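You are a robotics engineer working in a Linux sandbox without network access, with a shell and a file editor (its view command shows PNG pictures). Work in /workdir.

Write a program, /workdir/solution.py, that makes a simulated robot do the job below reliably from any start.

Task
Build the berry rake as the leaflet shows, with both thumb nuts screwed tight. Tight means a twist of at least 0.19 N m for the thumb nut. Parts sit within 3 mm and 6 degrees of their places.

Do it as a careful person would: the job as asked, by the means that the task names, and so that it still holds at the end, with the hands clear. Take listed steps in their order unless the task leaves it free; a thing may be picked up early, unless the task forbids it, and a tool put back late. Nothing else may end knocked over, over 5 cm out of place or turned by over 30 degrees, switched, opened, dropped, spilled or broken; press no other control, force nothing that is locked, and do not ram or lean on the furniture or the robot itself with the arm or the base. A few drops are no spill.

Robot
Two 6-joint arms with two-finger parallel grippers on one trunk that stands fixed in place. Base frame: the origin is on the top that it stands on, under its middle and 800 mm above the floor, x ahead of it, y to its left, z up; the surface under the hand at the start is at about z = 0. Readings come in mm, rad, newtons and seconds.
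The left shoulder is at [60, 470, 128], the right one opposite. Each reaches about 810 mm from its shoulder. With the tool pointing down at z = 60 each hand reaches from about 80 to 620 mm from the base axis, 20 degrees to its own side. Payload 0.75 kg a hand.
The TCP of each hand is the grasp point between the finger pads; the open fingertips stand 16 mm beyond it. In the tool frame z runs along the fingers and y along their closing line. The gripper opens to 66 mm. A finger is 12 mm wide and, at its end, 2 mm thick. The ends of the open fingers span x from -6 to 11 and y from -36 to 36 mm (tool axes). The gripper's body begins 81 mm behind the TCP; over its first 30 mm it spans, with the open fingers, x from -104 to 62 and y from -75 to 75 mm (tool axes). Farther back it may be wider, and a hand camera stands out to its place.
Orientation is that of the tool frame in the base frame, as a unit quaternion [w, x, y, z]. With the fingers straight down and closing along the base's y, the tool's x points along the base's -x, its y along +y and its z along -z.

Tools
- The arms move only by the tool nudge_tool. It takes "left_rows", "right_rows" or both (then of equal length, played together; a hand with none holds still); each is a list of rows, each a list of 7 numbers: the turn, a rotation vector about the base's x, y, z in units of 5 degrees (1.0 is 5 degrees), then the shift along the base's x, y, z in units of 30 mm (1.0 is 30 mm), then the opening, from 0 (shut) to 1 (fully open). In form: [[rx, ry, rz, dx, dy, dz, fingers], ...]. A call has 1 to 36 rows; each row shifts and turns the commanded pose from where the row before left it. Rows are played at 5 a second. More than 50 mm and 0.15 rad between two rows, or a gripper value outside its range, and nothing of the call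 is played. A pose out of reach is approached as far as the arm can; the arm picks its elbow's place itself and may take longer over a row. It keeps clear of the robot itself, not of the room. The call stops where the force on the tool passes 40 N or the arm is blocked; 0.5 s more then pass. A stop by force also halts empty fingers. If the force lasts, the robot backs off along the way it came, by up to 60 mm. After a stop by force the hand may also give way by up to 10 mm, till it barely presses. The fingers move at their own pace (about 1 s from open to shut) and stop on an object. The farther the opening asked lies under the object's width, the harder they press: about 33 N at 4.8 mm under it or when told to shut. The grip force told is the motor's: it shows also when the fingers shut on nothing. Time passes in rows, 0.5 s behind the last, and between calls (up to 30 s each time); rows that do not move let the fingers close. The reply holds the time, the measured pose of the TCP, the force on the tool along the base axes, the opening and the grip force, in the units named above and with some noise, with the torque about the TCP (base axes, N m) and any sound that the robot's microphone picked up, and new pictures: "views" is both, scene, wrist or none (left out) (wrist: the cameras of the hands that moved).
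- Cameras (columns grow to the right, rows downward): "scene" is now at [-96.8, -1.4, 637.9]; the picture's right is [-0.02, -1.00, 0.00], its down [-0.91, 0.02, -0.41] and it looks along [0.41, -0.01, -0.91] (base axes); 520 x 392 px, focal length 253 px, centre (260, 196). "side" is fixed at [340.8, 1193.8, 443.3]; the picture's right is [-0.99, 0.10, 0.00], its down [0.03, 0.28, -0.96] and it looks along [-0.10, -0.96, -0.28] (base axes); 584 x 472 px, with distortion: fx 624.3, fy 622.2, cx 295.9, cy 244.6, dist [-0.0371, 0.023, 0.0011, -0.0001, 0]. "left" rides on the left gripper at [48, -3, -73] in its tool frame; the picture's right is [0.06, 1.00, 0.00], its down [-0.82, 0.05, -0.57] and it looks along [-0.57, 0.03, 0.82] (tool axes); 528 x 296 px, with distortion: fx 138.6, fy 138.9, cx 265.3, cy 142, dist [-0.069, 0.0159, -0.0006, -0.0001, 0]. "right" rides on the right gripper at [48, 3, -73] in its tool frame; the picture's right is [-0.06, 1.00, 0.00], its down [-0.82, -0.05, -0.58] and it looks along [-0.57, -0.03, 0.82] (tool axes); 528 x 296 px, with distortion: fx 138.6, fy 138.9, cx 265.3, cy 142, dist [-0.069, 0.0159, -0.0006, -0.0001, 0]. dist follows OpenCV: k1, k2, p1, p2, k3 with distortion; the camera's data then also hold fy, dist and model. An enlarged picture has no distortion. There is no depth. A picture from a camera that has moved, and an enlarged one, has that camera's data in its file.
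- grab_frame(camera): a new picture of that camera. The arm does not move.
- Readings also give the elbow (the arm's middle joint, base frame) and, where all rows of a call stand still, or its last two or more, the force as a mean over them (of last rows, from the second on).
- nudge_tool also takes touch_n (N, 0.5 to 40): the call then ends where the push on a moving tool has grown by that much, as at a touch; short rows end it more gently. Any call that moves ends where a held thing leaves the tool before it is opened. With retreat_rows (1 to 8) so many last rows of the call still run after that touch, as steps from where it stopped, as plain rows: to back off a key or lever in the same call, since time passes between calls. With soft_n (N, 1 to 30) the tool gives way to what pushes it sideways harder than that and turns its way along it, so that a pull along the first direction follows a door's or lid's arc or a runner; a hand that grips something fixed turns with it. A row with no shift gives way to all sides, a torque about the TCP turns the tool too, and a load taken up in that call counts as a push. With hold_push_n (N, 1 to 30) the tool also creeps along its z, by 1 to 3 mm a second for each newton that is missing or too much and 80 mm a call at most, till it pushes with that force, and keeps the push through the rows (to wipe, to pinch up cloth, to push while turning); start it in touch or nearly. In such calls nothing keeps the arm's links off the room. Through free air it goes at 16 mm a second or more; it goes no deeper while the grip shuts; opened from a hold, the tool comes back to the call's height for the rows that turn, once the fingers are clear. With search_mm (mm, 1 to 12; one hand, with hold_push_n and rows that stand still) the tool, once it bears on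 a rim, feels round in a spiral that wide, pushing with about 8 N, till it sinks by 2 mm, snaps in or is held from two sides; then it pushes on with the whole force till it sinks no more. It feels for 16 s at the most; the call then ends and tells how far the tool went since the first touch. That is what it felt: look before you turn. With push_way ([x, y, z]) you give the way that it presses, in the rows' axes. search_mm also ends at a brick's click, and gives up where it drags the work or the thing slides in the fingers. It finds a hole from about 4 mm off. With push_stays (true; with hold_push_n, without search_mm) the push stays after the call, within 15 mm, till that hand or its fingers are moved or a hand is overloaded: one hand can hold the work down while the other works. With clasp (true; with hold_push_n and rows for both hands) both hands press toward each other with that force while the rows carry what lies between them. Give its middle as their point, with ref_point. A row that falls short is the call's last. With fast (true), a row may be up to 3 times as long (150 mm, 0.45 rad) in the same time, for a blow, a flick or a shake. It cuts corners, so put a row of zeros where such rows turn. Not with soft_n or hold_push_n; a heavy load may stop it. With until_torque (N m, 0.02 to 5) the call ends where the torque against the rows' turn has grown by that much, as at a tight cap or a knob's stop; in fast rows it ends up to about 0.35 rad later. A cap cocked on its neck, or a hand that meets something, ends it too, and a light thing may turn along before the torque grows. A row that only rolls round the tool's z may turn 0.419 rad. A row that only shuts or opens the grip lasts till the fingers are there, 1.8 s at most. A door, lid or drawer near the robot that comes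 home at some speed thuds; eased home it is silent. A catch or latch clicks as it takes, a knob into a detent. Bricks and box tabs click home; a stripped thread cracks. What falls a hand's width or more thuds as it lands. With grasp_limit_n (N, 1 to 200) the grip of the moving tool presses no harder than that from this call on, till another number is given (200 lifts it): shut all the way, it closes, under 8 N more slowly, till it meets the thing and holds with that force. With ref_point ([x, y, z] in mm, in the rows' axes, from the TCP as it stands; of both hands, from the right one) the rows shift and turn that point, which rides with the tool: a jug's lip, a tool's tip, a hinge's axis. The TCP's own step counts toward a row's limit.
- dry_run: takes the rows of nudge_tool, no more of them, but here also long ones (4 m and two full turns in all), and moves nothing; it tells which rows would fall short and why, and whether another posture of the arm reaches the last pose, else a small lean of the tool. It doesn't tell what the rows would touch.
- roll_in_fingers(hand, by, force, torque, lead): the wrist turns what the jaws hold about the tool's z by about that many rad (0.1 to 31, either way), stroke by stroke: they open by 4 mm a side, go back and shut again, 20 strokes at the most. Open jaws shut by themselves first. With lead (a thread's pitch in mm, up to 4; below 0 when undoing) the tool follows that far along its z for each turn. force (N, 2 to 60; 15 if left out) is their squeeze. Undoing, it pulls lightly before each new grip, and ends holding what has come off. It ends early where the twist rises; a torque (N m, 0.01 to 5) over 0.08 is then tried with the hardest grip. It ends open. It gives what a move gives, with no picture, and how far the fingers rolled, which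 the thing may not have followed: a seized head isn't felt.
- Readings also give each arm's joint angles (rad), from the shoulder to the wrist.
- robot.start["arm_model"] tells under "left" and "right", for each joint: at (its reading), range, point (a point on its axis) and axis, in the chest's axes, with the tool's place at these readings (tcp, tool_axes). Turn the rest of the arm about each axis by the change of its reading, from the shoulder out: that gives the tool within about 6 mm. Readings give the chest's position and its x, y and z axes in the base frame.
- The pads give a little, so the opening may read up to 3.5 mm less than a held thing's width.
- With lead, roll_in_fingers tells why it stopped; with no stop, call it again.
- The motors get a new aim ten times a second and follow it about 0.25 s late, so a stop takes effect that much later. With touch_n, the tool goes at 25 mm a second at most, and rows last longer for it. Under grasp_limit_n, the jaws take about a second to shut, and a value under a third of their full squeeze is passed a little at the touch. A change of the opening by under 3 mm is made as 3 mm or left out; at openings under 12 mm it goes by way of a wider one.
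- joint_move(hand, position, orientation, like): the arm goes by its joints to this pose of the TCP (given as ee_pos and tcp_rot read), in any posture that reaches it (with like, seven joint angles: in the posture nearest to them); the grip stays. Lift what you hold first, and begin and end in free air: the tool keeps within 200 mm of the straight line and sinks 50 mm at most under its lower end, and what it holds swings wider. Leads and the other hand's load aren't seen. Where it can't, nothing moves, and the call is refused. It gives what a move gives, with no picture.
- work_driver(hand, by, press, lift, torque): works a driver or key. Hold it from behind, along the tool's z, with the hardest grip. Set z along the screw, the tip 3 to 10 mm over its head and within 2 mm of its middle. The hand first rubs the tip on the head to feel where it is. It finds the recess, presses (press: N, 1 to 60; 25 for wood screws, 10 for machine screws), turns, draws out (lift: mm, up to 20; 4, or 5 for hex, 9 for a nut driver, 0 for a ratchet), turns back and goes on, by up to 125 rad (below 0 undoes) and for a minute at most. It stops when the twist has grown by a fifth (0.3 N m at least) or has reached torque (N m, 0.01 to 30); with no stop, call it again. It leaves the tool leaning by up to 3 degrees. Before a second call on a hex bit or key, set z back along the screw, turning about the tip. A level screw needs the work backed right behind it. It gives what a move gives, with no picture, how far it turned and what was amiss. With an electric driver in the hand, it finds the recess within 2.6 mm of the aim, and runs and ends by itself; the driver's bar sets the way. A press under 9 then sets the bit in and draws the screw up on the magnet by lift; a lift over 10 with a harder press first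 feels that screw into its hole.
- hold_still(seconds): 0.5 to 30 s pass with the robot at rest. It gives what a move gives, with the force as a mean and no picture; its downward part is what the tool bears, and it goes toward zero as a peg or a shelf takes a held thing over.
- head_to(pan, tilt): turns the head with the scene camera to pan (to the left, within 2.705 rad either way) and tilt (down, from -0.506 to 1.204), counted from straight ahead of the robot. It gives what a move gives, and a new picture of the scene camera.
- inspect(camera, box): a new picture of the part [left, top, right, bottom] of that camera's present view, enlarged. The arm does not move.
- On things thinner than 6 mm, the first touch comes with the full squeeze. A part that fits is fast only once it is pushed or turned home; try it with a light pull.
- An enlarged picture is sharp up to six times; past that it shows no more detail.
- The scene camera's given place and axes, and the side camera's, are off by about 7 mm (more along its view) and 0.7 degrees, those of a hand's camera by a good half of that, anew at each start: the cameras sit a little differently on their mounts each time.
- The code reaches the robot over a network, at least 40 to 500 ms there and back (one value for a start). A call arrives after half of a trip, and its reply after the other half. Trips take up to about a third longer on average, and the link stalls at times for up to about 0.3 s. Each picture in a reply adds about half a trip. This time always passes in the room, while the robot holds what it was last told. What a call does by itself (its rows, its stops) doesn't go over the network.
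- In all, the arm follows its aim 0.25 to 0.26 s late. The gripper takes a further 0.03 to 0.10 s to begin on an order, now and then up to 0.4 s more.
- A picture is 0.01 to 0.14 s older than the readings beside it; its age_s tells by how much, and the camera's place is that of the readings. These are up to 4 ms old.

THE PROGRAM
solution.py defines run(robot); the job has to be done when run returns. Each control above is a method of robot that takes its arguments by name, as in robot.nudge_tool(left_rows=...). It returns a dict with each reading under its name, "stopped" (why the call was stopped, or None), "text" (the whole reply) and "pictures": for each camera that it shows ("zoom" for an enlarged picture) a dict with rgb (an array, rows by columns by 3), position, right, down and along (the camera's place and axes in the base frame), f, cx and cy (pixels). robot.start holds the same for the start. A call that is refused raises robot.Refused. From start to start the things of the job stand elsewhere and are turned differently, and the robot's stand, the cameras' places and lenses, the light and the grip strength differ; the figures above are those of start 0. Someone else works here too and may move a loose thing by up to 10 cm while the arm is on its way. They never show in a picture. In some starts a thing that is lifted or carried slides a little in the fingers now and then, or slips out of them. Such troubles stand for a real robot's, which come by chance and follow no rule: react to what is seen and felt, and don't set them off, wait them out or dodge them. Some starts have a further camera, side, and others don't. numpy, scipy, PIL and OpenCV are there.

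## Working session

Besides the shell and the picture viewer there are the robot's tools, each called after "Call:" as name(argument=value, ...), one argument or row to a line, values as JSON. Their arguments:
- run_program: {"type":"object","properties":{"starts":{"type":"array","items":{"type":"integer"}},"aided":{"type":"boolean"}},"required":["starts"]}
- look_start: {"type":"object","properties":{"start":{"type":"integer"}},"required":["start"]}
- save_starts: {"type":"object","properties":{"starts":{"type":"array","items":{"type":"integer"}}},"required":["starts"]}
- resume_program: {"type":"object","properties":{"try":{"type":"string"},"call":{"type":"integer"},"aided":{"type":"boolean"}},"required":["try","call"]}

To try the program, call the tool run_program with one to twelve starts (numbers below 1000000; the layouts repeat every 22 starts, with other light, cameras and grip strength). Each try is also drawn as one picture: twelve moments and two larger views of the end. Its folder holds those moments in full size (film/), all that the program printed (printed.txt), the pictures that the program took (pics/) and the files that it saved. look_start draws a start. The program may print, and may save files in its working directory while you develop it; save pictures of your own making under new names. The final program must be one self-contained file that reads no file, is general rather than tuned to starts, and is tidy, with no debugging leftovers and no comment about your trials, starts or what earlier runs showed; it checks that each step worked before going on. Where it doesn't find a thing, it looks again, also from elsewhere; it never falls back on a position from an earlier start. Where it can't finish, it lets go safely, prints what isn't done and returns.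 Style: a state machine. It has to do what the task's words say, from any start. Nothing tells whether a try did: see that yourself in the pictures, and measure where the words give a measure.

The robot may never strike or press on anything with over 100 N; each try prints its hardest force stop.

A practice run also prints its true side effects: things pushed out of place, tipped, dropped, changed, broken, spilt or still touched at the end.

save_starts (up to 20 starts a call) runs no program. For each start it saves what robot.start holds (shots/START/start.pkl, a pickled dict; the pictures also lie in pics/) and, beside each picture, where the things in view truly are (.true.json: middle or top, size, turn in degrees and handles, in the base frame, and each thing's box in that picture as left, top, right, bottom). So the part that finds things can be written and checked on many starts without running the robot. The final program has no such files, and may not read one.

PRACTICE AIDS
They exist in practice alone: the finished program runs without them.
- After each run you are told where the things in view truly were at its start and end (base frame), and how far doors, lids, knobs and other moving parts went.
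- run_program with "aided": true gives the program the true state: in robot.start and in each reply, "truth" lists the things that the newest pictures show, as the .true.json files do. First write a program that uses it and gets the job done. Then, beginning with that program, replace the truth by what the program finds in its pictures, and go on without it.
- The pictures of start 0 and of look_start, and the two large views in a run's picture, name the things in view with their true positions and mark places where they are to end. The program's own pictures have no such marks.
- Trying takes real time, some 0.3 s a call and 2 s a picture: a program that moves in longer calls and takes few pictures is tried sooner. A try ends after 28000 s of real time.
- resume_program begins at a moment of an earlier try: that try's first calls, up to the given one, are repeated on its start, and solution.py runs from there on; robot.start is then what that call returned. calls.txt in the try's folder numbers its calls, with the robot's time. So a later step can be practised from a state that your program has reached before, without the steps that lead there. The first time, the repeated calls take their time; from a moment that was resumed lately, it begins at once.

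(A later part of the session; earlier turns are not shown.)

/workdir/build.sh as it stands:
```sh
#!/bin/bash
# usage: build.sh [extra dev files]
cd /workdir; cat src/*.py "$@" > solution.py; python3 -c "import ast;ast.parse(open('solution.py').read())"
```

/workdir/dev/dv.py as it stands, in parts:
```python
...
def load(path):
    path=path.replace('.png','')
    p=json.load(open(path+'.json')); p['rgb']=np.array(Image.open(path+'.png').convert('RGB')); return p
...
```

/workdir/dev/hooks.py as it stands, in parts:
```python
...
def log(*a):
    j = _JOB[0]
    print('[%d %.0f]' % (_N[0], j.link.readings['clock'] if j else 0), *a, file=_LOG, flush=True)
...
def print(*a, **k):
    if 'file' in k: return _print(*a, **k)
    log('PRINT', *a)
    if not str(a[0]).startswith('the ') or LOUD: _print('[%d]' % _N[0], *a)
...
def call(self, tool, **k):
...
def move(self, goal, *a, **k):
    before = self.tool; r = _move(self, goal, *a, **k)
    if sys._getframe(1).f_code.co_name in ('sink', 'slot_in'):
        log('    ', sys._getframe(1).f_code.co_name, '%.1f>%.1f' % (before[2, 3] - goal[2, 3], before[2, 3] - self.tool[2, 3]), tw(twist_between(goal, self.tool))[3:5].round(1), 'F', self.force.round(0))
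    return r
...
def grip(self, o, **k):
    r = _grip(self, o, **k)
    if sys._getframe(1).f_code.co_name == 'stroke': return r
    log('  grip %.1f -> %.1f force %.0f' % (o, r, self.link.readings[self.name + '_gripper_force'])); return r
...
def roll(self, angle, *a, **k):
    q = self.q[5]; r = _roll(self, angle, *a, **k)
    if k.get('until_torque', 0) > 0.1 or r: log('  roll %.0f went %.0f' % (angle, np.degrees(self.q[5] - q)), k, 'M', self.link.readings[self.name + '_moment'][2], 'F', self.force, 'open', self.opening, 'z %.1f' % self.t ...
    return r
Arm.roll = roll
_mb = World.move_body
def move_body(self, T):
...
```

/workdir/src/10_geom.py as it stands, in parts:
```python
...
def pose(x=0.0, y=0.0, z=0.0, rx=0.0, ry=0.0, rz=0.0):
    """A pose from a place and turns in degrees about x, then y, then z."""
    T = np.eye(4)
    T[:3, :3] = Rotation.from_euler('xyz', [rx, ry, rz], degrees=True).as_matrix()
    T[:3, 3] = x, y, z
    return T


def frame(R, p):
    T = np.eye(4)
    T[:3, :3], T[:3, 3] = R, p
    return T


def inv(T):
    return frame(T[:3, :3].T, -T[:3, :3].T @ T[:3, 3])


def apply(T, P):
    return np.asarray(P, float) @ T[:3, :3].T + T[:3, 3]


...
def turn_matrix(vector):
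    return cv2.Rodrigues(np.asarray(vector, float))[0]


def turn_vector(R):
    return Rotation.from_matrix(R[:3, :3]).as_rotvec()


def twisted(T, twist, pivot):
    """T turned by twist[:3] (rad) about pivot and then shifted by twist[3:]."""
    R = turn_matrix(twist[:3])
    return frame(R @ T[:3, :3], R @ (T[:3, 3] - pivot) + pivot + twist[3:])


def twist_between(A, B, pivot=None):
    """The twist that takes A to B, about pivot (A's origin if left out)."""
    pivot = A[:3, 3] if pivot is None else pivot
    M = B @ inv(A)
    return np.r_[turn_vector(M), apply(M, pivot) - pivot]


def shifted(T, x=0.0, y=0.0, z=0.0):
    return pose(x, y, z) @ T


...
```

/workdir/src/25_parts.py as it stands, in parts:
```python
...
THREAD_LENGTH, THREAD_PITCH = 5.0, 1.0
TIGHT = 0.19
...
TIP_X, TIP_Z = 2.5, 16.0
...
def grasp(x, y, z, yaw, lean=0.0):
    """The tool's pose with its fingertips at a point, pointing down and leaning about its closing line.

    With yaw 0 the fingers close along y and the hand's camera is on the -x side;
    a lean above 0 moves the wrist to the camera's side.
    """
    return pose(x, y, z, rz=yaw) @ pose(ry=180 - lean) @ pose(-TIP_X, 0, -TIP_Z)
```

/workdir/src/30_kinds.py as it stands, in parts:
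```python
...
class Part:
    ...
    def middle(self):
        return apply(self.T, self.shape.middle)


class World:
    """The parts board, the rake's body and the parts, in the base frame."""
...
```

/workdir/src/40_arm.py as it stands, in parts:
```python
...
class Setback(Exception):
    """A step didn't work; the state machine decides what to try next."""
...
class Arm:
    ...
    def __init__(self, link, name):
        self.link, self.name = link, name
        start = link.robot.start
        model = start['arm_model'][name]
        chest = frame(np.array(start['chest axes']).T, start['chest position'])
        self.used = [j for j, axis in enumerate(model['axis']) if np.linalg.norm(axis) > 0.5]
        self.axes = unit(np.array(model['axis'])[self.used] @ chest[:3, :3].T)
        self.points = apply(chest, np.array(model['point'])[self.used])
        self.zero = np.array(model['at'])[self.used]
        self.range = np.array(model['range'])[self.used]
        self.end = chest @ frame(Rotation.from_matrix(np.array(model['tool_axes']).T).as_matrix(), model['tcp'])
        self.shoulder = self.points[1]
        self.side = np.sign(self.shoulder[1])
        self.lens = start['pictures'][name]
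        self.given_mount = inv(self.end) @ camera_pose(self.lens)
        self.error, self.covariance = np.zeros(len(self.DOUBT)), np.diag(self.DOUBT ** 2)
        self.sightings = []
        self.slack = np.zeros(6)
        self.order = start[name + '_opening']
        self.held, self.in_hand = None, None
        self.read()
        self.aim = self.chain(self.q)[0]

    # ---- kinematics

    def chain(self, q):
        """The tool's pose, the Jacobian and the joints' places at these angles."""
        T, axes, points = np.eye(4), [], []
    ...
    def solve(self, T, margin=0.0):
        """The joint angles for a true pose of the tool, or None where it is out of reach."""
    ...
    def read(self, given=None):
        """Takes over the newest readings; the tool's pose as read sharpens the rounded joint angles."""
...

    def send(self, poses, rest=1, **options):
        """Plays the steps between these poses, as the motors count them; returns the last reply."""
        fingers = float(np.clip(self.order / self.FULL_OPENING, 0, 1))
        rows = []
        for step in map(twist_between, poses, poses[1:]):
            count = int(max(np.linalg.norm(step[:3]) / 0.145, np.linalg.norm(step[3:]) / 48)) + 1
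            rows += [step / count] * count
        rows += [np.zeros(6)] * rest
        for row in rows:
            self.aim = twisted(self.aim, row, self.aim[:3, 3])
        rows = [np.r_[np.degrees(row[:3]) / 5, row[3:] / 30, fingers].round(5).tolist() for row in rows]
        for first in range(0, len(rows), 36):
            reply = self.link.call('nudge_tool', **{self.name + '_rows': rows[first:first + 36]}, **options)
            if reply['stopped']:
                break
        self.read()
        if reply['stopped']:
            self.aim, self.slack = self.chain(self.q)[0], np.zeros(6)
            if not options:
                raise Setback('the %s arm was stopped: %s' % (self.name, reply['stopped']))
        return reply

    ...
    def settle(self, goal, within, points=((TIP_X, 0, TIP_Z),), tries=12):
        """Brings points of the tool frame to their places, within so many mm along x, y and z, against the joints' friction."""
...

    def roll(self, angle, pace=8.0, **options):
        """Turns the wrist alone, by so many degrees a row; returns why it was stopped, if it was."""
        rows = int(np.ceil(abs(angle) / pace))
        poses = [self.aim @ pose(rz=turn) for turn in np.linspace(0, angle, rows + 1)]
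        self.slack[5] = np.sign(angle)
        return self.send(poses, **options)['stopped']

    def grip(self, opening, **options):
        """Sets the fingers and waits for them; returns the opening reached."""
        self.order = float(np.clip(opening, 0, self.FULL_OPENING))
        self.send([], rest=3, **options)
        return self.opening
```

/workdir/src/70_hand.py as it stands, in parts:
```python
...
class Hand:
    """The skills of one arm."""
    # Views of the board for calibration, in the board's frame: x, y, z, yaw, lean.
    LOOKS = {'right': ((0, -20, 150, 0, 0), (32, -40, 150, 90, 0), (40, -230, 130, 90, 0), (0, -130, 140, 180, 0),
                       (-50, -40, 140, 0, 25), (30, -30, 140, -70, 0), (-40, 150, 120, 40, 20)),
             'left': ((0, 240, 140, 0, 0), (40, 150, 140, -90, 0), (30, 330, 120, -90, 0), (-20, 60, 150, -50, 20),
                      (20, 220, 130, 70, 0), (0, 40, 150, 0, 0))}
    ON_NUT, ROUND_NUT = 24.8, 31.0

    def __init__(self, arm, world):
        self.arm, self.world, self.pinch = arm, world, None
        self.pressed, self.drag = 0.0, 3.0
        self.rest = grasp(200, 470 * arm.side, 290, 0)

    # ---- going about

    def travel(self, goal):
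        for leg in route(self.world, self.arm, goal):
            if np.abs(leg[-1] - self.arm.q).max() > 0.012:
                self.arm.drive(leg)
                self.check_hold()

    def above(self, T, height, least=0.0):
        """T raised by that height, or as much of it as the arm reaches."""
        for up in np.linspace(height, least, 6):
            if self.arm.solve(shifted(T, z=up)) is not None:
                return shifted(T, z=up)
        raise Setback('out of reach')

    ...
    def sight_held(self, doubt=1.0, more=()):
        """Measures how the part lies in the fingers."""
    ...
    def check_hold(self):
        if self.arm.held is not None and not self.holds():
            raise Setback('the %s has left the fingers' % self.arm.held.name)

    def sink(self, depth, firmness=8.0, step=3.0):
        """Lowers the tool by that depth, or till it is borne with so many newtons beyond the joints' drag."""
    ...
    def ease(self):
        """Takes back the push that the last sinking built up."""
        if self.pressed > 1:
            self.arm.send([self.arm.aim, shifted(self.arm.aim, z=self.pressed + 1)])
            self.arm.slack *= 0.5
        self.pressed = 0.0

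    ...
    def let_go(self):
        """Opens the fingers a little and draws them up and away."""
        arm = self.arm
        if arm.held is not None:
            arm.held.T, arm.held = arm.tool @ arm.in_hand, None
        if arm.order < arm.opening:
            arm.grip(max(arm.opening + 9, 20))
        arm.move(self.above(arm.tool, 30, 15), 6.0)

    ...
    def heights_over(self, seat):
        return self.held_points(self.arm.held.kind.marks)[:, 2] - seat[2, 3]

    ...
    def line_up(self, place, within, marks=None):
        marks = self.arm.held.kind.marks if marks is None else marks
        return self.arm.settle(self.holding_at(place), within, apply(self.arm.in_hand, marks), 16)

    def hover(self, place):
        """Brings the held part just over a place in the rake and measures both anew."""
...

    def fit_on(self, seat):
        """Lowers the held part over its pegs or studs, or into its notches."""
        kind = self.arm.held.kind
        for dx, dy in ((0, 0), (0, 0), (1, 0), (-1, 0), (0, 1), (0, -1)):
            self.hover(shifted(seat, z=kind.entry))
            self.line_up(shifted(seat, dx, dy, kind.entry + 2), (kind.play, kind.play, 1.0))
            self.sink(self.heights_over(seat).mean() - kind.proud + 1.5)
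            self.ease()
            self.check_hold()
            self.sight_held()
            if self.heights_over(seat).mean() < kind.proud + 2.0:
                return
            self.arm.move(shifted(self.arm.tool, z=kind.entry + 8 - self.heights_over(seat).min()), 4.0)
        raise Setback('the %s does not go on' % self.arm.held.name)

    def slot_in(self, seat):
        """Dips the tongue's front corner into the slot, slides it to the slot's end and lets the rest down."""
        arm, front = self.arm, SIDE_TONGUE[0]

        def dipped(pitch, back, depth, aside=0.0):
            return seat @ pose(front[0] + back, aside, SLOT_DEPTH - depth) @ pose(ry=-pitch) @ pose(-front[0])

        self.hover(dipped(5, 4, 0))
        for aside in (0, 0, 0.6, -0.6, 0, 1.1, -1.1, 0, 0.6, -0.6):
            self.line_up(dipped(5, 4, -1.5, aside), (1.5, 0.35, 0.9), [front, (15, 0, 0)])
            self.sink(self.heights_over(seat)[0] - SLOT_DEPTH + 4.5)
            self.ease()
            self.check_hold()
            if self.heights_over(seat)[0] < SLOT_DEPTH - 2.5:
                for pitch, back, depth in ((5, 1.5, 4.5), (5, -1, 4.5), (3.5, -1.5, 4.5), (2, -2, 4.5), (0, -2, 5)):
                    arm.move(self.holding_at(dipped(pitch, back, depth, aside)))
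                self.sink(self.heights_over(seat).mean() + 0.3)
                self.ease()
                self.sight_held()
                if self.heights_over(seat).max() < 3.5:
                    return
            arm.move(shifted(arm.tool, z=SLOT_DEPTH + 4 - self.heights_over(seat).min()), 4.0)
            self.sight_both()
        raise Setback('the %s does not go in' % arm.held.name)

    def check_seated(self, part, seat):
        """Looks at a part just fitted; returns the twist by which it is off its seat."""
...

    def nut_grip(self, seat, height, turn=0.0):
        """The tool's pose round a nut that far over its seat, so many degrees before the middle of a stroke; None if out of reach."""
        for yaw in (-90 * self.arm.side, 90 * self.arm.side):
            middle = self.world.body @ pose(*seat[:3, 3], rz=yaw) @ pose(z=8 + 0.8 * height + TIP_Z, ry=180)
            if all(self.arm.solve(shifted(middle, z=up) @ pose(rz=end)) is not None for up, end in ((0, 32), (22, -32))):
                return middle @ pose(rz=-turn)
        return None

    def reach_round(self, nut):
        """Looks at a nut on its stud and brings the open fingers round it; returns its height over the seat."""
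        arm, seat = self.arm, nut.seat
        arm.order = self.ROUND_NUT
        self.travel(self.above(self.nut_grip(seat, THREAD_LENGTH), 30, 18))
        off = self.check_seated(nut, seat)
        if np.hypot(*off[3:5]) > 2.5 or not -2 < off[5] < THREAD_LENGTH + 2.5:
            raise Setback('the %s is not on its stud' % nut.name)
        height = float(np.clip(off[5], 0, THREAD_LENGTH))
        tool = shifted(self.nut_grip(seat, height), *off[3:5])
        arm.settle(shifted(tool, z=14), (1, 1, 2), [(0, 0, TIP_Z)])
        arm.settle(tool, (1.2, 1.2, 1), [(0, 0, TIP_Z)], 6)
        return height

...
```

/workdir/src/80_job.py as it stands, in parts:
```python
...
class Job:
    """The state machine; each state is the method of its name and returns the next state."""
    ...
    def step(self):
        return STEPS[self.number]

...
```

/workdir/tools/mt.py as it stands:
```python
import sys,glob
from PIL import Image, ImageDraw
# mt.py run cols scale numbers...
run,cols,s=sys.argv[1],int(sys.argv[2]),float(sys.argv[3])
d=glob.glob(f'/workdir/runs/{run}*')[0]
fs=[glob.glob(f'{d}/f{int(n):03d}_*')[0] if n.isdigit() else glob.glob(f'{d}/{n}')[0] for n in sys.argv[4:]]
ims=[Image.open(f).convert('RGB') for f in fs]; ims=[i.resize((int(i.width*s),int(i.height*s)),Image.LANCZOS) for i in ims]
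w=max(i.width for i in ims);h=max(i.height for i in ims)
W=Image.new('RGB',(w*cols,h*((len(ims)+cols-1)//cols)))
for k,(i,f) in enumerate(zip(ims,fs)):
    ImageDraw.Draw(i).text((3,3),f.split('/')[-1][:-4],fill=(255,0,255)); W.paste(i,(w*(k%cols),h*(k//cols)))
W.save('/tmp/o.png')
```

```bash
cd /workdir; ls -l --time-style=full-iso runs/018_start16/state_* runs/018_start16/solution.py runs/018_start16/film.png | awk '{print substr($7,1,8), $9}' | sort | sed 's/runs.018_start16.//' | tr '\n' ' '; echo; for r in 010 012 013 014 015 016 017; do ls -l --time-style=full-iso runs/${r}*/solution.py runs/${r}*/film.png  runs/${r}*/log.txt | awk '{printf "%s %s  ", substr($7,1,8), $9}'; echo; done; grep "== " runs/018_start16/log.txt | grep -v "CHOOSE\|PLAN" | awk '{print $1,$2,$4}' | tr '\n' ' '
```

```text
00:00:00 film.png 07:11:47 solution.py 07:14:53 state_311.pkl 07:15:08 state_315.pkl 07:15:39 state_325.pkl 07:17:00 state_356.pkl 07:17:03 state_358.pkl 07:17:19 state_362.pkl 07:17:54 state_373.pkl 07:20:07 state_432.pkl 07:20:09 state_434.pkl 07:20:17 state_439.pkl 07:20:38 state_452.pkl 07:21:32 state_478.pkl 07:21:34 state_480.pkl 07:33:55 state_663.pkl 07:34:10 state_667.pkl 07:34:48 state_681.pkl 07:35:59 state_708.pkl 07:36:02 state_710.pkl 07:39:11 state_767.pkl 07:39:31 state_774.pkl 07:42:12 state_817.pkl 07:42:35 state_824.pkl 07:46:05 state_877.pkl 07:46:28 state_882.pkl 07:51:13 state_946.pkl 07:51:35 state_953.pkl 07:53:22 state_987.pkl 
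00:00:00 runs/010_start16/film.png  05:00:24 runs/010_start16/log.txt  04:46:56 runs/010_start16/solution.py  
00:00:00 runs/012_start16/film.png  05:56:29 runs/012_start16/log.txt  05:45:40 runs/012_start16/solution.py  
00:00:00 runs/013_start16/film.png  06:12:09 runs/013_start16/log.txt  06:01:08 runs/013_start16/solution.py  
00:00:00 runs/014_start16/film.png  06:21:21 runs/014_start16/log.txt  06:13:34 runs/014_start16/solution.py  
00:00:00 runs/015_start16/film.png  06:36:04 runs/015_start16/log.txt  06:24:40 runs/015_start16/solution.py  
00:00:00 runs/016_start16/film.png  06:56:46 runs/016_start16/log.txt  06:39:26 runs/016_start16/solution.py  
00:00:00 runs/017_start16/film.png  07:05:07 runs/017_start16/log.txt  07:01:26 runs/017_start16/solution.py  
[311 459] LOCATE [315 467] PICK [325 485] FIT [356 528] VERIFY [358 528] LOCATE [362 537] PICK [373 556] FIT [432 637] VERIFY [434 637] LOCATE [439 645] PICK [452 669] FIT [478 705] VERIFY [480 705] SCREW [663 1096] LOCATE [667 1105] PICK [681 1128] FIT [708 1167] VERIFY [710 1167] SCREW [767 1293] RECOVER [774 1304] SCREW [817 1404] RECOVER [824 1414] SCREW [877 1524] RECOVER [882 1534] SCREW [946 1663] RECOVER [953 1672] SCREW [987 1730] FINISH 
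```

```bash
cd /workdir; for r in runs/007* runs/006*; do ls -l --time-style=full-iso $r | awk 'NR>1 && $6 ~ /2027/ {print substr($7,1,8)}' | sort | sed -n '1p;$p' | tr '\n' ' '; echo $r; done; sed -n 505,520p runs/018_start16/calls.txt; python3 - <<'EOF'
import pickle,numpy as np
np.set_printoptions(suppress=True,precision=1,linewidth=200)
exec(open('/workdir/src/10_geom.py').read())
f=open('/workdir/runs/018_start16/drives.pkl','rb'); D=[]
while True:
    try: D.append(pickle.load(f))
    except EOFError: break
print([(d['n'],d['who']) for d in D if 490<d['n']<646 or 715<d['n']<770])
EOF
```

```text
03:59:13 04:00:38 runs/007_start12
03:59:13 04:00:42 runs/007_start5
03:59:12 04:00:27 runs/007_start6
03:59:10 04:00:27 runs/007_start9
03:47:39 03:49:25 runs/006_start2
03:47:38 03:49:47 runs/006_start4
505 751.3 s nudge_tool
506 752.6 s nudge_tool
507 753.9 s nudge_tool
508 755.6 s nudge_tool
509 759.5 s nudge_tool
510 761.2 s nudge_tool
511 763.8 s nudge_tool
512 765.1 s nudge_tool
513 766.8 s nudge_tool
514 770.2 s nudge_tool
515 771.9 s nudge_tool
516 774.5 s nudge_tool
517 776.2 s nudge_tool
518 780.1 s nudge_tool
519 781.8 s nudge_tool
520 784.3 s nudge_tool
[(494, 'settle'), (495, 'settle'), (500, 'settle'), (501, 'settle'), (506, 'settle'), (507, 'settle'), (512, 'settle'), (525, 'settle'), (530, 'settle'), (539, 'settle'), (540, 'settle'), (541, 'settle'), (546, 'settle'), (595, 'settle'), (604, 'settle'), (613, 'settle'), (618, 'settle'), (623, 'settle'), (628, 'settle'), (637, 'settle'), (642, 'settle'), (716, 'settle'), (717, 'move'), (718, 'settle'), (720, 'settle'), (721, 'settle'), (726, 'settle'), (768, 'move'), (769, 'park')]
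```

```bash
cd /workdir
cat > dev/x1.py <<'EOF'
def run(robot):
    job = Job(robot); _JOB[0] = job
    arm = job.hands['right'].arm; link = job.link
    for y in (-300, -60):
        arm.move(grasp(330, y, 250, 120), 30); arm.send([])
        arm.move(grasp(330, y, 200, 120), 10); arm.grip(31)
        log('aim-q', np.degrees(np.linalg.solve(arm.chain(arm.q)[1], twist_between(arm.chain(arm.q)[0], arm.aim))))
        for reset in (0, 1):
            if reset:
                r = arm.send([arm.aim, shifted(arm.aim, z=-0.2)], touch_n=0.5); log(r['stopped'])
                r = arm.roll(10, until_torque=0.02); log(r)
            for k in range(4):
                q, T = arm.q, arm.tool; t = link.readings['clock']
                arm.roll(60 * (-1) ** k, 7.5 if k < 2 else 15, rest=0)
                log(k, np.degrees(arm.q - q), (arm.tool - T)[:3, 3], link.readings['right_moment'], '%.1f s' % (link.readings['clock'] - t))
    ax = arm.aim[:3, 2]
    for rows in ([[0] * 6 + [24.5 / 66]], [[0] * 6 + [31 / 66]], [[0] * 6 + [24.5 / 66]] + [list(-ax * 4) + [0, 0, 0, 24.5 / 66]] * 3 + [[0] * 6 + [31 / 66]], [list(ax * 4) + [0, 0, 0, 31 / 66]] * 3):
        t = link.readings['clock']
        try: r = link.call('nudge_tool', right_rows=[[float(v) for v in row] for row in rows])
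        except robot.Refused as e: log('refused', e); continue
        log(len(rows), '%.1f s' % (r['clock'] - t), r['right_opening'], r['right_joint angles'][-1])
EOF
./build.sh dev/hooks.py dev/x1.py
```

```text
(no output)
```

Call:
run_program(
  starts=[16,1],
)

```text
start 16: the program ran to its end; ended at 70 s after 32 calls; force stops 0; side effects: none; picture: runs/019_start16/film.png
truly, at the start (base frame, mm): steel comb middle [263.0, -105.0, 20.0], turned -90.0 degrees; red side middle [383.0, -15.0, 41.0], turned -90.0 degrees; red side middle [328.0, -15.0, 41.0], turned -90.0 degrees; blue gate middle [223.0, -405.0, 30.0], turned -90.0 degrees; top board middle [363.0, -427.0, 28.0], turned -90.0 degrees; rake handle middle [346.0, -555.0, 42.0], turned 0.0 degrees; thumb nut middle [175.0, -82.0, 10.0], turned -19.0 degrees; thumb nut middle [271.0, -16.0, 21.0], turned 47.0 degrees; measuring jug middle [475.0, 440.0, 73.0], turned 0.0 degrees; plant label middle [328.0, 435.0, 1.0], turned -90.0 degrees; ball of twine middle [316.0, 347.0, 35.0], turned -96.0 degrees; dry leaf middle [426.0, 639.0, 2.0], turned -48.0 degrees; potting scoop middle [220.0, 346.0, 21.0], turned -91.0 degrees; measuring spoon middle [510.0, 306.0, 4.0], turned -25.0 degrees; small spray bottle trigger middle [280.0, -714.0, 180.0], turned to -0.0 degrees (shut 0.0, open 20.0); mycorrhizae pouch middle [459.0, 178.0, 54.0], turned -121.0 degrees
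truly, at the end (base frame, mm): steel comb middle [263.0, -105.0, 20.0], turned -90.0 degrees; red side middle [383.0, -15.0, 41.0], turned -90.0 degrees; red side middle [328.0, -15.0, 41.0], turned -90.0 degrees; blue gate middle [223.0, -405.0, 30.0], turned -90.0 degrees; top board middle [363.0, -427.0, 28.0], turned -90.0 degrees; rake handle middle [346.0, -555.0, 42.0], turned 0.0 degrees; thumb nut middle [175.0, -82.0, 10.0], turned -19.0 degrees; thumb nut middle [271.0, -16.0, 21.0], turned 47.0 degrees; measuring jug middle [475.0, 440.0, 73.0], turned 0.0 degrees; plant label middle [328.0, 435.0, 1.0], turned -90.0 degrees; ball of twine middle [316.0, 347.0, 35.0], turned -96.0 degrees; dry leaf middle [426.0, 639.0, 2.0], turned -48.0 degrees; rake body middle [330.0, -255.0, 62.0], turned -90.0 degrees; potting scoop middle [220.0, 346.0, 21.0], turned -91.0 degrees; rake parts board middle [298.0, -255.0, 15.0], turned -90.0 degrees; measuring spoon middle [510.0, 306.0, 4.0], turned -25.0 degrees
truly, parts that move: small spray bottle trigger turns from 0 (shut) to 20 (open) degrees: -0 at the start, -0 to -0 on the way, -0 at the end

start 1: the program ran to its end; ended at 61 s after 32 calls; force stops 0; side effects: none; picture: runs/019_start1/film.png
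truly, at the start (base frame, mm): steel comb middle [227.0, -75.0, 20.0], turned -90.0 degrees; red side middle [383.0, -15.0, 41.0], turned -90.0 degrees; red side middle [328.0, -15.0, 41.0], turned -90.0 degrees; blue gate middle [223.0, -405.0, 30.0], turned -90.0 degrees; top board middle [363.0, -427.0, 28.0], turned -90.0 degrees; rake handle middle [346.0, -555.0, 42.0], turned 0.0 degrees; thumb nut middle [263.0, 126.0, 8.0], turned 93.0 degrees; thumb nut middle [287.0, 8.0, 21.0], turned -174.0 degrees; measuring jug middle [475.0, 440.0, 73.0], turned 0.0 degrees; plant label middle [328.0, 435.0, 1.0], turned -90.0 degrees; ball of twine middle [326.0, 346.0, 35.0], turned -88.0 degrees; dry leaf middle [426.0, 639.0, 2.0], turned -48.0 degrees; potting scoop middle [215.0, 364.0, 21.0], turned -91.0 degrees; measuring spoon middle [510.0, 306.0, 4.0], turned -25.0 degrees; rake body middle [330.0, -255.0, 62.0], turned -90.0 degrees; mycorrhizae pouch middle [459.0, 178.0, 54.0], turned -121.0 degrees
truly, at the end (base frame, mm): steel comb middle [227.0, -75.0, 20.0], turned -90.0 degrees; red side middle [383.0, -15.0, 41.0], turned -90.0 degrees; red side middle [328.0, -15.0, 41.0], turned -90.0 degrees; blue gate middle [223.0, -405.0, 30.0], turned -90.0 degrees; top board middle [363.0, -427.0, 28.0], turned -90.0 degrees; rake handle middle [346.0, -555.0, 42.0], turned 0.0 degrees; thumb nut middle [263.0, 126.0, 8.0], turned 93.0 degrees; thumb nut middle [287.0, 8.0, 21.0], turned -174.0 degrees; measuring jug middle [475.0, 440.0, 73.0], turned 0.0 degrees; plant label middle [328.0, 435.0, 1.0], turned -90.0 degrees; ball of twine middle [326.0, 346.0, 35.0], turned -88.0 degrees; dry leaf middle [426.0, 639.0, 2.0], turned -48.0 degrees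; rake body middle [330.0, -255.0, 62.0], turned -90.0 degrees; potting scoop middle [215.0, 364.0, 21.0], turned -91.0 degrees; rake parts board middle [298.0, -255.0, 15.0], turned -90.0 degrees; pouch top middle [519.0, 143.0, 127.0]
```

```bash
cd /workdir; cat runs/019*/log.txt | cut -c1-150
```

```text
[4 8]   grip 31.0 -> 31.1 force 0
[4 8] aim-q [ 0.74 -0.9   0.59 -0.84 -1.16  0.82]
[5 10] 0 [ 0.1  -0.53  0.52 -0.13 -0.6  59.87] [-0.59 -0.23  0.25] [0.04, 0.12, 0.11] 2.2 s
[6 13] 1 [  0.01   0.1   -0.03   0.18   1.   -59.31] [-3.11 -1.22 -0.39] [-0.05, 0.04, -0.07] 2.4 s
[7 15] 2 [ 0.12 -0.03  0.01 -0.25 -1.   59.53] [2.99 1.73 0.14] [-0.03, 0.11, 0.06] 2.3 s
[8 17] 3 [  0.09  -0.02  -0.01   0.18   0.61 -59.3 ] [-2.45 -0.25  0.12] [-0.04, 0.02, -0.05] 2.2 s
[9 18] None
[10 20] None
[11 22] 0 [-0.03 -0.19  0.29 -0.17 -1.23 60.08] [ 2.88  0.97 -0.42] [-0.03, 0.05, 0.04] 2.2 s
[12 24] 1 [  0.02   0.01   0.02   0.21   1.09 -59.17] [-3.73 -1.45 -0.16] [0.0, -0.12, -0.11] 2.2 s
[13 27] 2 [-0.07 -0.03  0.04 -0.13 -0.87 59.43] [ 2.88  0.89 -0.02] [0.05, 0.09, 0.02] 2.1 s
[14 29] 3 [  0.04   0.02  -0.03   0.11   0.88 -59.31] [-2.86 -1.11  0.02] [-0.06, 0.07, -0.1] 2.2 s
[18 36]   grip 31.0 -> 31.1 force 0
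[18 36] aim-q [ 0.59 -2.51  1.9  -0.85 -1.82  0.6 ]
[19 38] 0 [ 0.2  -1.21  1.97 -0.25 -1.87 60.2 ] [-0.94  0.19  0.27] [-0.03, 0.08, 0.07] 2.2 s
[20 40] 1 [  0.04  -0.1   -0.56   0.12   1.18 -59.32] [-2.19 -1.98  3.69] [-0.07, 0.0, -0.06] 2.4 s
[21 43] 2 [ 0.    0.    0.56 -0.25 -1.06 59.44] [ 1.97  1.49 -2.9 ] [0.04, 0.06, 0.09] 2.2 s
[22 45] 3 [  0.    -0.09  -0.87   0.37   1.42 -59.43] [-2.68 -1.73  5.22] [-0.11, -0.03, -0.11] 2.2 s
[23 46] STOPPED nudge_tool stopped in row 1 (right hand): the force on the tool changed by as much as was asked; the commanded pose now lies on the ro
[23 46] stopped in row 1 (right hand): the force on the tool changed by as much as was asked; the commanded pose now lies on the row's line, as far al
[24 47] None
[25 49] 0 [ 0.19  0.37 -0.68 -0.69  0.94 59.9 ] [ 0.19 -1.16  0.38] [0.1, 0.02, 0.09] 2.2 s
[26 52] 1 [  0.03  -0.03   0.43   0.7   -1.34 -59.37] [-0.39  4.37 -2.02] [-0.05, 0.01, -0.1] 2.1 s
[27 54] 2 [ 0.02  0.02 -0.42 -0.67  1.22 59.39] [ 0.11 -3.76  2.05] [0.1, 0.03, 0.09] 2.2 s
[28 56] 3 [  0.01   0.02   0.53   0.73  -1.25 -59.18] [-0.58  3.93 -2.91] [-0.02, 0.02, -0.1] 2.2 s
[29 57] 1 0.9 s 23.9 -0.92
[30 58] 1 1.0 s 31.1 -0.92
[31 60] 5 2.0 s 31.1 -1.969
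[32 61] 3 1.1 s 31.1 -0.932
[4 9]   grip 31.0 -> 31.0 force 0
[4 9] aim-q [ 0.5  -0.82  0.15 -0.8  -0.59  0.39]
[5 12] 0 [ 0.05 -0.37  0.2  -0.24 -0.38 59.65] [ 0.33 -0.51  0.98] [0.04, -0.09, 0.06] 2.5 s
[6 14] 1 [  0.03  -0.01   0.01   0.31   0.63 -59.42] [-2.63 -0.13 -0.01] [-0.06, -0.04, -0.08] 2.5 s
[7 17] 2 [ 0.11 -0.05  0.08 -0.4  -0.73 59.69] [ 2.27  0.48 -0.15] [-0.04, 0.12, 0.08] 2.5 s
[8 19] 3 [ -0.09  -0.08   0.08   0.29   0.68 -59.6 ] [-2.67 -1.04  0.04] [-0.05, 0.09, -0.04] 2.5 s
[9 21] None
[10 22] None
[11 25] 0 [ 0.05  0.    0.03 -0.41 -1.02 60.67] [ 3.54  0.87 -0.15] [-0.04, 0.1, 0.04] 2.5 s
[12 28] 1 [ -0.     0.01  -0.02   0.28   0.91 -59.48] [-3.18 -0.82 -0.03] [0.04, -0.08, -0.09] 2.5 s
[13 30] 2 [ 0.11 -0.    0.02 -0.34 -0.81 59.41] [ 2.69  0.95 -0.04] [-0.04, 0.07, 0.06] 2.4 s
[14 33] 3 [ -0.14  -0.02  -0.01   0.36   0.82 -59.79] [-2.7  -1.1   0.12] [0.05, -0.07, -0.06] 2.8 s
[18 41]   grip 31.0 -> 31.0 force 0
[18 41] aim-q [ 0.45 -1.66  0.29 -0.79 -0.39 -0.14]
[19 44] 0 [ 0.3  -0.89  1.5  -0.72 -1.31 59.53] [-0.4  -0.57 -0.1 ] [0.04, -0.01, 0.1] 2.6 s
[20 46] 1 [ -0.     0.01  -1.1    0.71   1.32 -59.28] [-3.03 -0.09  5.56] [0.04, -0.04, -0.11] 2.5 s
[21 49] 2 [ 0.01 -0.01  0.89 -0.72 -1.19 59.37] [ 3.02  0.23 -4.53] [-0.05, 0.07, 0.09] 2.6 s
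[22 51] 3 [  0.02   0.03  -1.09   0.71   1.08 -59.44] [-2.69  0.68  5.4 ] [-0.11, 0.02, -0.03] 2.5 s
[23 52] None
[24 54] None
[25 57] 0 [ 0.07 -0.03  0.77 -0.75 -0.82 60.4 ] [ 2.19 -0.46 -3.66] [-0.07, 0.1, 0.09] 2.6 s
[26 59] 1 [  0.     0.02  -0.46   0.84   0.96 -59.59] [-3.64 -0.16  2.2 ] [-0.1, 0.0, -0.07] 2.4 s
[27 62] 2 [ 0.01  0.01  0.29 -0.88 -0.69 59.39] [ 3.43 -0.25 -1.51] [0.1, 0.02, 0.1] 2.5 s
[28 64] 3 [  0.    -0.01  -0.21   0.89   0.64 -59.19] [-3.54  0.29  1.13] [-0.07, 0.0, -0.1] 2.5 s
[29 66] 1 1.3 s 24.0 -0.922
[30 67] 1 1.1 s 31.0 -0.922
[31 69] 5 2.1 s 31.0 -1.972
[32 70] 3 1.6 s 31.0 -0.934
```

```bash
cd /workdir; python3 - <<'EOF'
import pickle,numpy as np
for n in range(0,20,2):
    s=pickle.load(open(f'shots/{n}/start.pkl','rb')); print(n,s['left_tcp_rot'],s['right_tcp_rot'],s['right_ee_pos'],s['right_wrist_force'],s['right_moment'])
EOF
cat > dev/x1.py <<'EOF'
def run(robot):
    job = Job(robot); _JOB[0] = job
    arm = job.hands['right'].arm; link = job.link
    arm.aim[:3, :3] = np.diag([-1., 1, -1])
    for y in (-300, -60):
        arm.move(grasp(330, y, 250, 120), 30); arm.send([])
        arm.move(grasp(330, y, 200, 120), 10); arm.grip(31)
        log('aim-q', np.degrees(np.linalg.solve(arm.chain(arm.q)[1], twist_between(arm.chain(arm.q)[0], arm.aim))))
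        for k in range(4):
            q, T = arm.q, arm.tool; t = link.readings['clock']
            arm.roll(60 * (-1) ** k, 7.5 if k < 2 else 15, rest=0)
            log(k, np.degrees(arm.q - q), (arm.tool - T)[:3, 3], link.readings['right_moment'], '%.1f s' % (link.readings['clock'] - t))
EOF
./build.sh dev/hooks.py dev/x1.py
```

```text
0 [-0.007, 0.003, 1.0, 0.009] [-0.008, -0.005, 1.0, -0.009] [333.2, -110.9, 232.4] [0.1, -0.5, -0.8] [-0.04, -0.01, -0.02]
2 [-0.007, 0.004, 1.0, 0.009] [-0.008, -0.004, 1.0, -0.008] [304.3, -178.5, 234.1] [0.1, -0.1, 0.3] [0.0, 0.0, 0.01]
4 [-0.007, 0.003, 1.0, 0.008] [-0.009, -0.004, 1.0, -0.011] [341.8, -80.3, 231.9] [-0.8, -1.1, -1.5] [0.0, -0.07, -0.01]
6 [-0.009, 0.001, 1.0, 0.007] [-0.006, -0.004, 1.0, -0.01] [286.1, -26.9, 232.0] [0.6, 0.0, -0.1] [-0.02, 0.03, 0.01]
8 [-0.006, 0.004, 1.0, 0.011] [-0.006, -0.002, 1.0, -0.007] [290.8, -202.0, 280.5] [0.4, -0.1, 0.3] [0.03, -0.01, -0.01]
10 [-0.005, 0.005, 1.0, 0.011] [-0.009, -0.001, 1.0, -0.004] [331.6, -334.8, 315.0] [-0.2, 0.4, 0.0] [0.07, -0.01, -0.01]
12 [-0.01, -0.001, 1.0, 0.001] [-0.007, 0.0, 1.0, -0.006] [262.9, -326.7, 362.0] [0.0, -0.3, 0.9] [-0.05, -0.03, 0.02]
14 [-0.007, 0.002, 1.0, 0.009] [-0.009, -0.005, 1.0, -0.01] [343.6, -69.3, 231.5] [-1.4, -1.4, -0.9] [0.04, -0.01, 0.0]
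16 [-0.011, 0.0, 1.0, 0.0] [-0.01, 0.004, 1.0, -0.001] [329.0, -468.5, 344.8] [-0.3, 0.4, -0.3] [0.0, -0.02, 0.0]
18 [-0.007, 0.003, 1.0, 0.01] [-0.008, -0.003, 1.0, -0.009] [311.6, -165.2, 233.2] [-0.7, -0.4, 0.1] [0.01, 0.03, -0.04]
```

Call:
run_program(
  starts=[1],
)

```text
start 1: the program ran to its end; ended at 33 s after 16 calls; force stops 0; side effects: none; picture: runs/020_start1/film.png
truly, at the start (base frame, mm): steel comb middle [227.0, -75.0, 20.0], turned -90.0 degrees; red side middle [383.0, -15.0, 41.0], turned -90.0 degrees; red side middle [328.0, -15.0, 41.0], turned -90.0 degrees; blue gate middle [223.0, -405.0, 30.0], turned -90.0 degrees; top board middle [363.0, -427.0, 28.0], turned -90.0 degrees; rake handle middle [346.0, -555.0, 42.0], turned 0.0 degrees; thumb nut middle [263.0, 126.0, 8.0], turned 93.0 degrees; thumb nut middle [287.0, 8.0, 21.0], turned -174.0 degrees; measuring jug middle [475.0, 440.0, 73.0], turned 0.0 degrees; plant label middle [328.0, 435.0, 1.0], turned -90.0 degrees; ball of twine middle [326.0, 346.0, 35.0], turned -88.0 degrees; dry leaf middle [426.0, 639.0, 2.0], turned -48.0 degrees; potting scoop middle [215.0, 364.0, 21.0], turned -91.0 degrees; measuring spoon middle [510.0, 306.0, 4.0], turned -25.0 degrees; rake body middle [330.0, -255.0, 62.0], turned -90.0 degrees; mycorrhizae pouch middle [459.0, 178.0, 54.0], turned -121.0 degrees
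truly, at the end (base frame, mm): steel comb middle [227.0, -75.0, 20.0], turned -90.0 degrees; red side middle [383.0, -15.0, 41.0], turned -90.0 degrees; red side middle [328.0, -15.0, 41.0], turned -90.0 degrees; blue gate middle [223.0, -405.0, 30.0], turned -90.0 degrees; top board middle [363.0, -427.0, 28.0], turned -90.0 degrees; rake handle middle [346.0, -555.0, 42.0], turned 0.0 degrees; thumb nut middle [263.0, 126.0, 8.0], turned 93.0 degrees; thumb nut middle [287.0, 8.0, 21.0], turned -174.0 degrees; measuring jug middle [475.0, 440.0, 73.0], turned 0.0 degrees; plant label middle [328.0, 435.0, 1.0], turned -90.0 degrees; ball of twine middle [326.0, 346.0, 35.0], turned -88.0 degrees; dry leaf middle [426.0, 639.0, 2.0], turned -48.0 degrees; rake body middle [330.0, -255.0, 62.0], turned -90.0 degrees; potting scoop middle [215.0, 364.0, 21.0], turned -91.0 degrees; rake parts board middle [298.0, -255.0, 15.0], turned -90.0 degrees; pouch top middle [519.0, 143.0, 127.0]
```

```bash
cd /workdir; cat runs/020*/log.txt | cut -c1-150
```

```text
[4 8]   grip 31.0 -> 31.1 force 0
[4 8] aim-q [ 0.14 -0.58  0.4   0.04 -0.69 -0.53]
[5 10] 0 [ 0.13  0.    0.02 -0.1   0.24 59.12] [-0.95 -0.1  -0.1 ] [0.02, 0.12, 0.09] 2.2 s
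[6 13] 1 [  0.05   0.02  -0.01  -0.     0.05 -59.1 ] [-0.29  0.11 -0.02] [0.03, 0.03, -0.06] 2.2 s
[7 15] 2 [ 0.05 -0.01 -0.01  0.03 -0.06 58.8 ] [0.02 0.49 0.09] [-0.04, -0.09, 0.1] 2.1 s
[8 17] 3 [  0.01  -0.02   0.01  -0.03  -0.24 -58.7 ] [0.61 0.29 0.05] [0.05, 0.08, -0.1] 2.2 s
[12 24]   grip 31.0 -> 31.1 force 0
[12 24] aim-q [ 0.12 -1.89  0.8   0.22 -0.94 -0.02]
[13 26] 0 [ 0.04 -0.03  0.01  0.07  0.41 59.56] [-1.25 -0.85  0.22] [0.06, -0.05, 0.07] 2.2 s
[14 28] 1 [  0.09  -0.15   0.15  -0.09  -0.69 -59.04] [0.6  1.68 0.49] [0.0, 0.02, -0.1] 2.3 s
[15 31] 2 [ 0.    0.03 -0.33  0.01  0.51 59.2 ] [-0.49 -0.63  1.44] [0.0, -0.01, 0.1] 2.2 s
[16 33] 3 [  0.02  -0.02   0.2    0.06  -0.32 -59.22] [-0.03  0.6  -0.89] [-0.08, -0.01, -0.11] 2.4 s
```

```bash
cd /workdir; sed -n '/^\[383/,/^\[404/p' runs/018_start16/log.txt | sed 's/  */ /g' | cut -c1-110; python3 tools/mt.py 018 3 0.6 16 17 18 20 21 22
```

```text
[383 572] fit f017_sight_held.jpg match 0.70 n 245 [ 0.01 -0.02 0.01 0.03 -0.03 -0.09]
[385 575] settle True 2 [[-0.2, -0.0, -0.4], [-0.2, -0.0, -0.1]]
[386 577] sink 3.0>1.4 [0.2 0.3] F [1. 2. 0.]
[387 578] sink 3.0>1.6 [0.1 0.2] F [1. 0. 2.]
[388 579] sink 3.0>2.0 [ 0.2 -0.6] F [0. 0. 3.]
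[389 581] sink 3.0>2.9 [-0. -0.6] F [ 1. -0. 2.]
[390 582] sink 3.0>2.1 [-0.1 -0. ] F [1. 1. 3.]
[391 583] sink 3.0>3.9 [0.2 0.9] F [0. 0. 3.]
[392 585] sink 3.0>2.6 [0.2 0.8] F [5. 5. 0.]
[393 586] sink 3.0>3.6 [-0.2 0. ] F [8. 4. 0.]
[394 587] sink 3.0>-0.0 [-0.5 -0.4] F [-2. -1. 6.]
[395 588] sink 3.0>-0.0 [-0.4 -0.3] F [-2. -2. 12.]
[397 590] fit f018_sight_held.jpg match 0.65 n 233 [ 0.25 -0.84 -0.1 0.07 -0.01 -0.03]
[403 597] fit f019_sight_held.jpg match 0.66 n 490 [-0.11 0.1 -0. -0.08 0.03 0.15]
[404 597] fit f020_sight_rake.jpg match 0.53 n 649 [ 0. -0.18 0.2 -2.97 -1.27 0.41]
```

View /tmp/o.png

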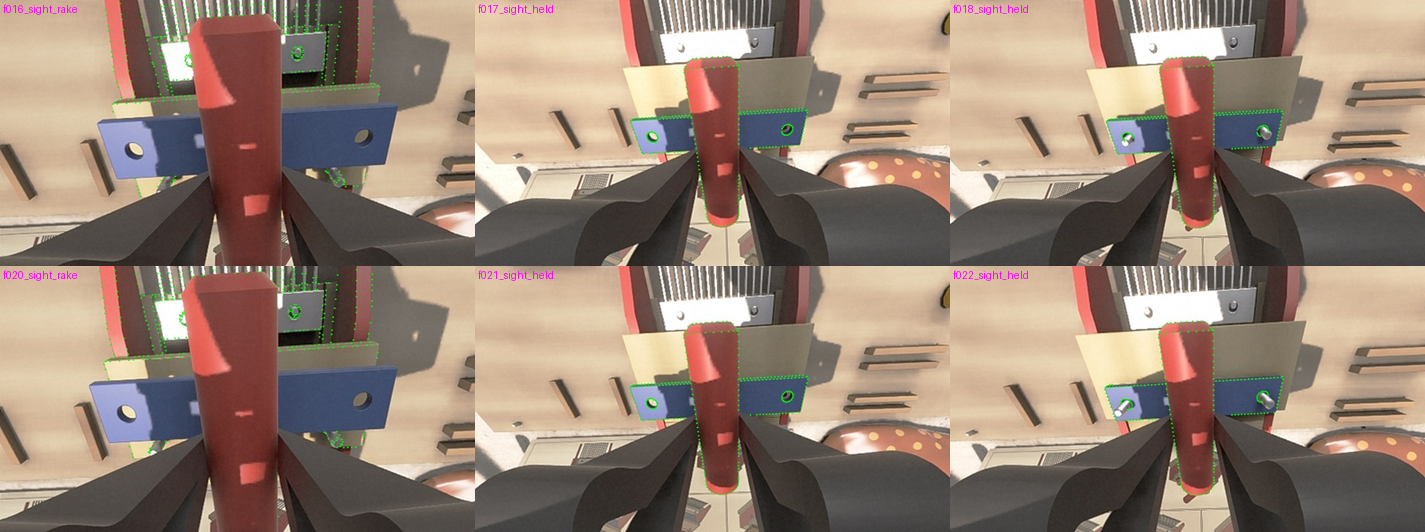

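```bash
cd /workdir; python3 - <<'EOF'
def sub(path, old, new, count=1):
    s=open(path).read()
    assert old in s, (path, old[:60])
    open(path,'w').write(s.replace(old,new,count))
def between(path, a, b, new):
    s=open(path).read(); i=s.index(a); j=s.index(b,i) if b else len(s)
    open(path,'w').write(s[:i]+new+s[j:])

p='src/40_arm.py'
sub(p,'''        self.aim = self.chain(self.q)[0]

''','''        self.aim = self.chain(self.q)[0]
        if self.aim[2, 2] < -0.999:
            # A hand that hangs about straight down has been told exactly that.
            self.aim = twisted(self.aim, np.r_[np.cross(self.aim[:3, 2], (0, 0, -1)), 0, 0, 0], self.aim[:3, 3])

''')
sub(p,'''    def send(self, poses, rest=1, **options):''','''    def send(self, poses, rest=1, widest=0.145, **options):''')
sub(p,"np.linalg.norm(step[:3]) / 0.145","np.linalg.norm(step[:3]) / widest")
between(p,'    def roll(','    def grip(','''    def roll(self, angle, pace, **options):
        """Turns the wrist alone, by so many degrees a row; returns why it was stopped, if it was."""
        self.slack[5] = np.sign(angle)
        return self.send([self.aim, self.aim @ pose(rz=angle)], 0, np.radians(pace), **options)['stopped']

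    def roll_freely(self, angle):
        """Turns the empty hand; a wobble of its axis tells that the aim is reckoned askew, which is put right."""
        aim, before = self.aim, self.chain(self.q)[0]
        self.roll(angle, 20.0)
        if abs(angle) > 40:
            x, y, _ = (self.chain(self.q)[0] - before)[:3, 2] @ aim[:3, :3]
            skew = 0.5 * complex(x, y) / (np.exp(1j * np.radians(angle)) - 1)
            self.aim = self.aim @ frame(turn_matrix((-skew.imag, skew.real, 0)), np.zeros(3))

''')
sub(p,"self.send([], rest=3, **options)","self.send([], rest=2, **options)")

p='src/70_hand.py'
between(p,'    def fit_on(','    def slot_in(','''    def fit_on(self, seat):
        """Lowers the held part over its pegs or studs, or into its notches; where it catches part way, it is eased past."""
        kind, height = self.arm.held.kind, np.inf
        for dx, dy in ((0, 0), (0, 0), (1, 0), (-1, 0), (0, 1), (0, -1), (0, 0)):
            threaded = height < kind.entry - 4
            if not threaded:
                self.hover(shifted(seat, z=kind.entry))
            self.line_up(shifted(seat, dx, dy, (height if threaded else kind.entry) + 2), (kind.play, kind.play, 1.0))
            self.sink(self.heights_over(seat).mean() - kind.proud + 1.5, 12.0 if threaded else 7.0)
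            self.ease()
            self.check_hold()
            self.sight_held()
            height = self.heights_over(seat).mean()
            if height < kind.proud + 1.6:
                return
            if height >= kind.entry - 4:
                self.arm.move(shifted(self.arm.tool, z=kind.entry + 8 - self.heights_over(seat).min()), 4.0)
        raise Setback('the %s does not go on' % self.arm.held.name)

''')
between(p,'    def reach_round(',None,'''    def close_in(self, nut):
        """Looks at a nut on its stud and brings the open fingers round it; returns its height over the seat."""
        arm, seat = self.arm, nut.seat
        off = self.check_seated(nut, seat)
        if np.hypot(*off[3:5]) > 2.5 or not -2 < off[5] < THREAD_LENGTH + 2.5:
            raise Setback('the %s is not on its stud' % nut.name)
        height = float(np.clip(off[5], 0, THREAD_LENGTH))
        tool = shifted(self.nut_grip(seat, height), *off[3:5])
        arm.roll_freely(np.degrees(turn_vector(inv(arm.tool) @ tool)[2]))
        if arm.tool[2, 3] > tool[2, 3] + 10:
            arm.settle(shifted(tool, z=14), (1, 1, 2), [(0, 0, TIP_Z)])
        arm.settle(tool, (1.5, 1.5, 1.3), [(0, 0, TIP_Z)], 5)
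        return height

    def stroke(self, seat, sweep, pace, torque, press=0.0):
        """Turns the nut clockwise once, by an angle that keeps the fingers off the handle; True where the torque ends it."""
        arm = self.arm
        arm.roll_freely(np.degrees(turn_vector(inv(arm.tool) @ self.nut_grip(seat, 0))[2]) - sweep / 2)
        if abs(arm.grip(0) - self.ON_NUT) > 1.6:
            raise Setback('the fingers shut to %.1f mm on the nut' % arm.opening)
        if press:
            self.sink(4, press, 2.0)
        stopped = arm.roll(sweep, pace, until_torque=torque)
        if stopped:
            self.pressed = 0.0
        self.ease()
        arm.grip(self.ROUND_NUT)
        if stopped and 'torque' not in stopped:
            raise Setback('the wrist was stopped: %s' % stopped)
        return bool(stopped)

    def run_down(self, nut):
        """Screws the nut down till it bears, looking after each turn; the loose rake doesn't yet turn with it."""
        self.arm.order = self.ROUND_NUT
        self.travel(self.above(self.nut_grip(nut.seat, THREAD_LENGTH), 30, 18))
        for _ in range(int(THREAD_LENGTH / THREAD_PITCH) + 4):
            low = self.close_in(nut) < 1.5 * THREAD_PITCH
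            if any(self.stroke(nut.seat, 60, 7.6 if low else 15.1, 0.08 if low else 0.12) for _ in range(6)) and low:
                return
        raise Setback('the %s does not come to bear' % nut.name)

    def tighten(self, nut, torque):
        """Turns the nut up to the torque, pressing the rake onto the board meanwhile."""
        for _ in range(3):
            self.close_in(nut)
            if self.stroke(nut.seat, 45, 3.0, torque, 8.0):
                return
        raise Setback('the %s does not come tight' % nut.name)
''')
sub(p,"ON_NUT, ROUND_NUT = 24.8, 31.0","ON_NUT, ROUND_NUT = 24.7, 31.0")
sub(p,'''    def nut_grip(self, seat, height, turn=0.0):
        """The tool's pose round a nut that far over its seat, so many degrees before the middle of a stroke; None if out of reach."""''','''    def nut_grip(self, seat, height):
        """The tool's pose in the middle of a stroke, round a nut that far over its seat; None if out of reach."""''')
sub(p,"return middle @ pose(rz=-turn)","return middle")
sub(p,"if arm.order < arm.opening:","if arm.order < arm.opening - 3:")
sub('dev/hooks.py','_mb = World.move_body','''_ci = Hand.close_in
def close_in(self, nut):
    T = self.arm.tool; h = _ci(self, nut); log('  nut in tool', apply(inv(T), nut.middle()).round(1), 'h %.1f' % h); return h
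Hand.close_in = close_in
_mb = World.move_body''')
EOF
cat > tools/sm.sh <<'EOF'
#!/bin/bash
# sm.sh run : one summary per start
for d in /workdir/runs/$1*; do echo "## $(basename $d) $(tail -1 $d/calls.txt | cut -d' ' -f1-3) $(grep -o 'force [1-9][0-9]' $d/log.txt | head -1)"
grep "== PICK\|PRINT\|== FINISH" $d/log.txt | sed 's/^\[\([0-9]*\) [0-9]*\] /\1 /; s/== PICK \(.*\) \(right\|left\) cost \([0-9.]*\) lean \([0-9]*\).*/\1:\2\/\3\/\4/; s/^[0-9]* PRINT the .* sits \(.*\) mm and \(.*\) degrees.*/(\1,\2)/; s/PRINT the \(.*\) nut is tight, \(.*\) mm.*/TIGHT\2/; s/PRINT /!!/; s/:right/:R/; s/:left/:L/; s/\/0.0\/0$//; s/first //; s/second //' | tr '\n' ' '; echo; done
EOF
chmod +x tools/sm.sh; tools/sm.sh 018; ./build.sh dev/hooks.py
```

```text
## 018_start16 990 1738.1 s force 33
315 top:R/3.3/0 (0.8,0.2) 362 handle:R (0.5,0.1) 439 nut:R (0.3,0.4) 663 TIGHT-0.2 667 nut:R (0.6,0.1) 767 !!screw: the fingers shut to 0.0 mm on the nut 817 !!screw: the fingers shut to 0.0 mm on the nut 877 !!screw: the fingers shut to 0.0 mm on the nut 946 !!screw: the fingers shut to 0.0 mm on the nut 987 TIGHT0.3 987 == FINISH  
```

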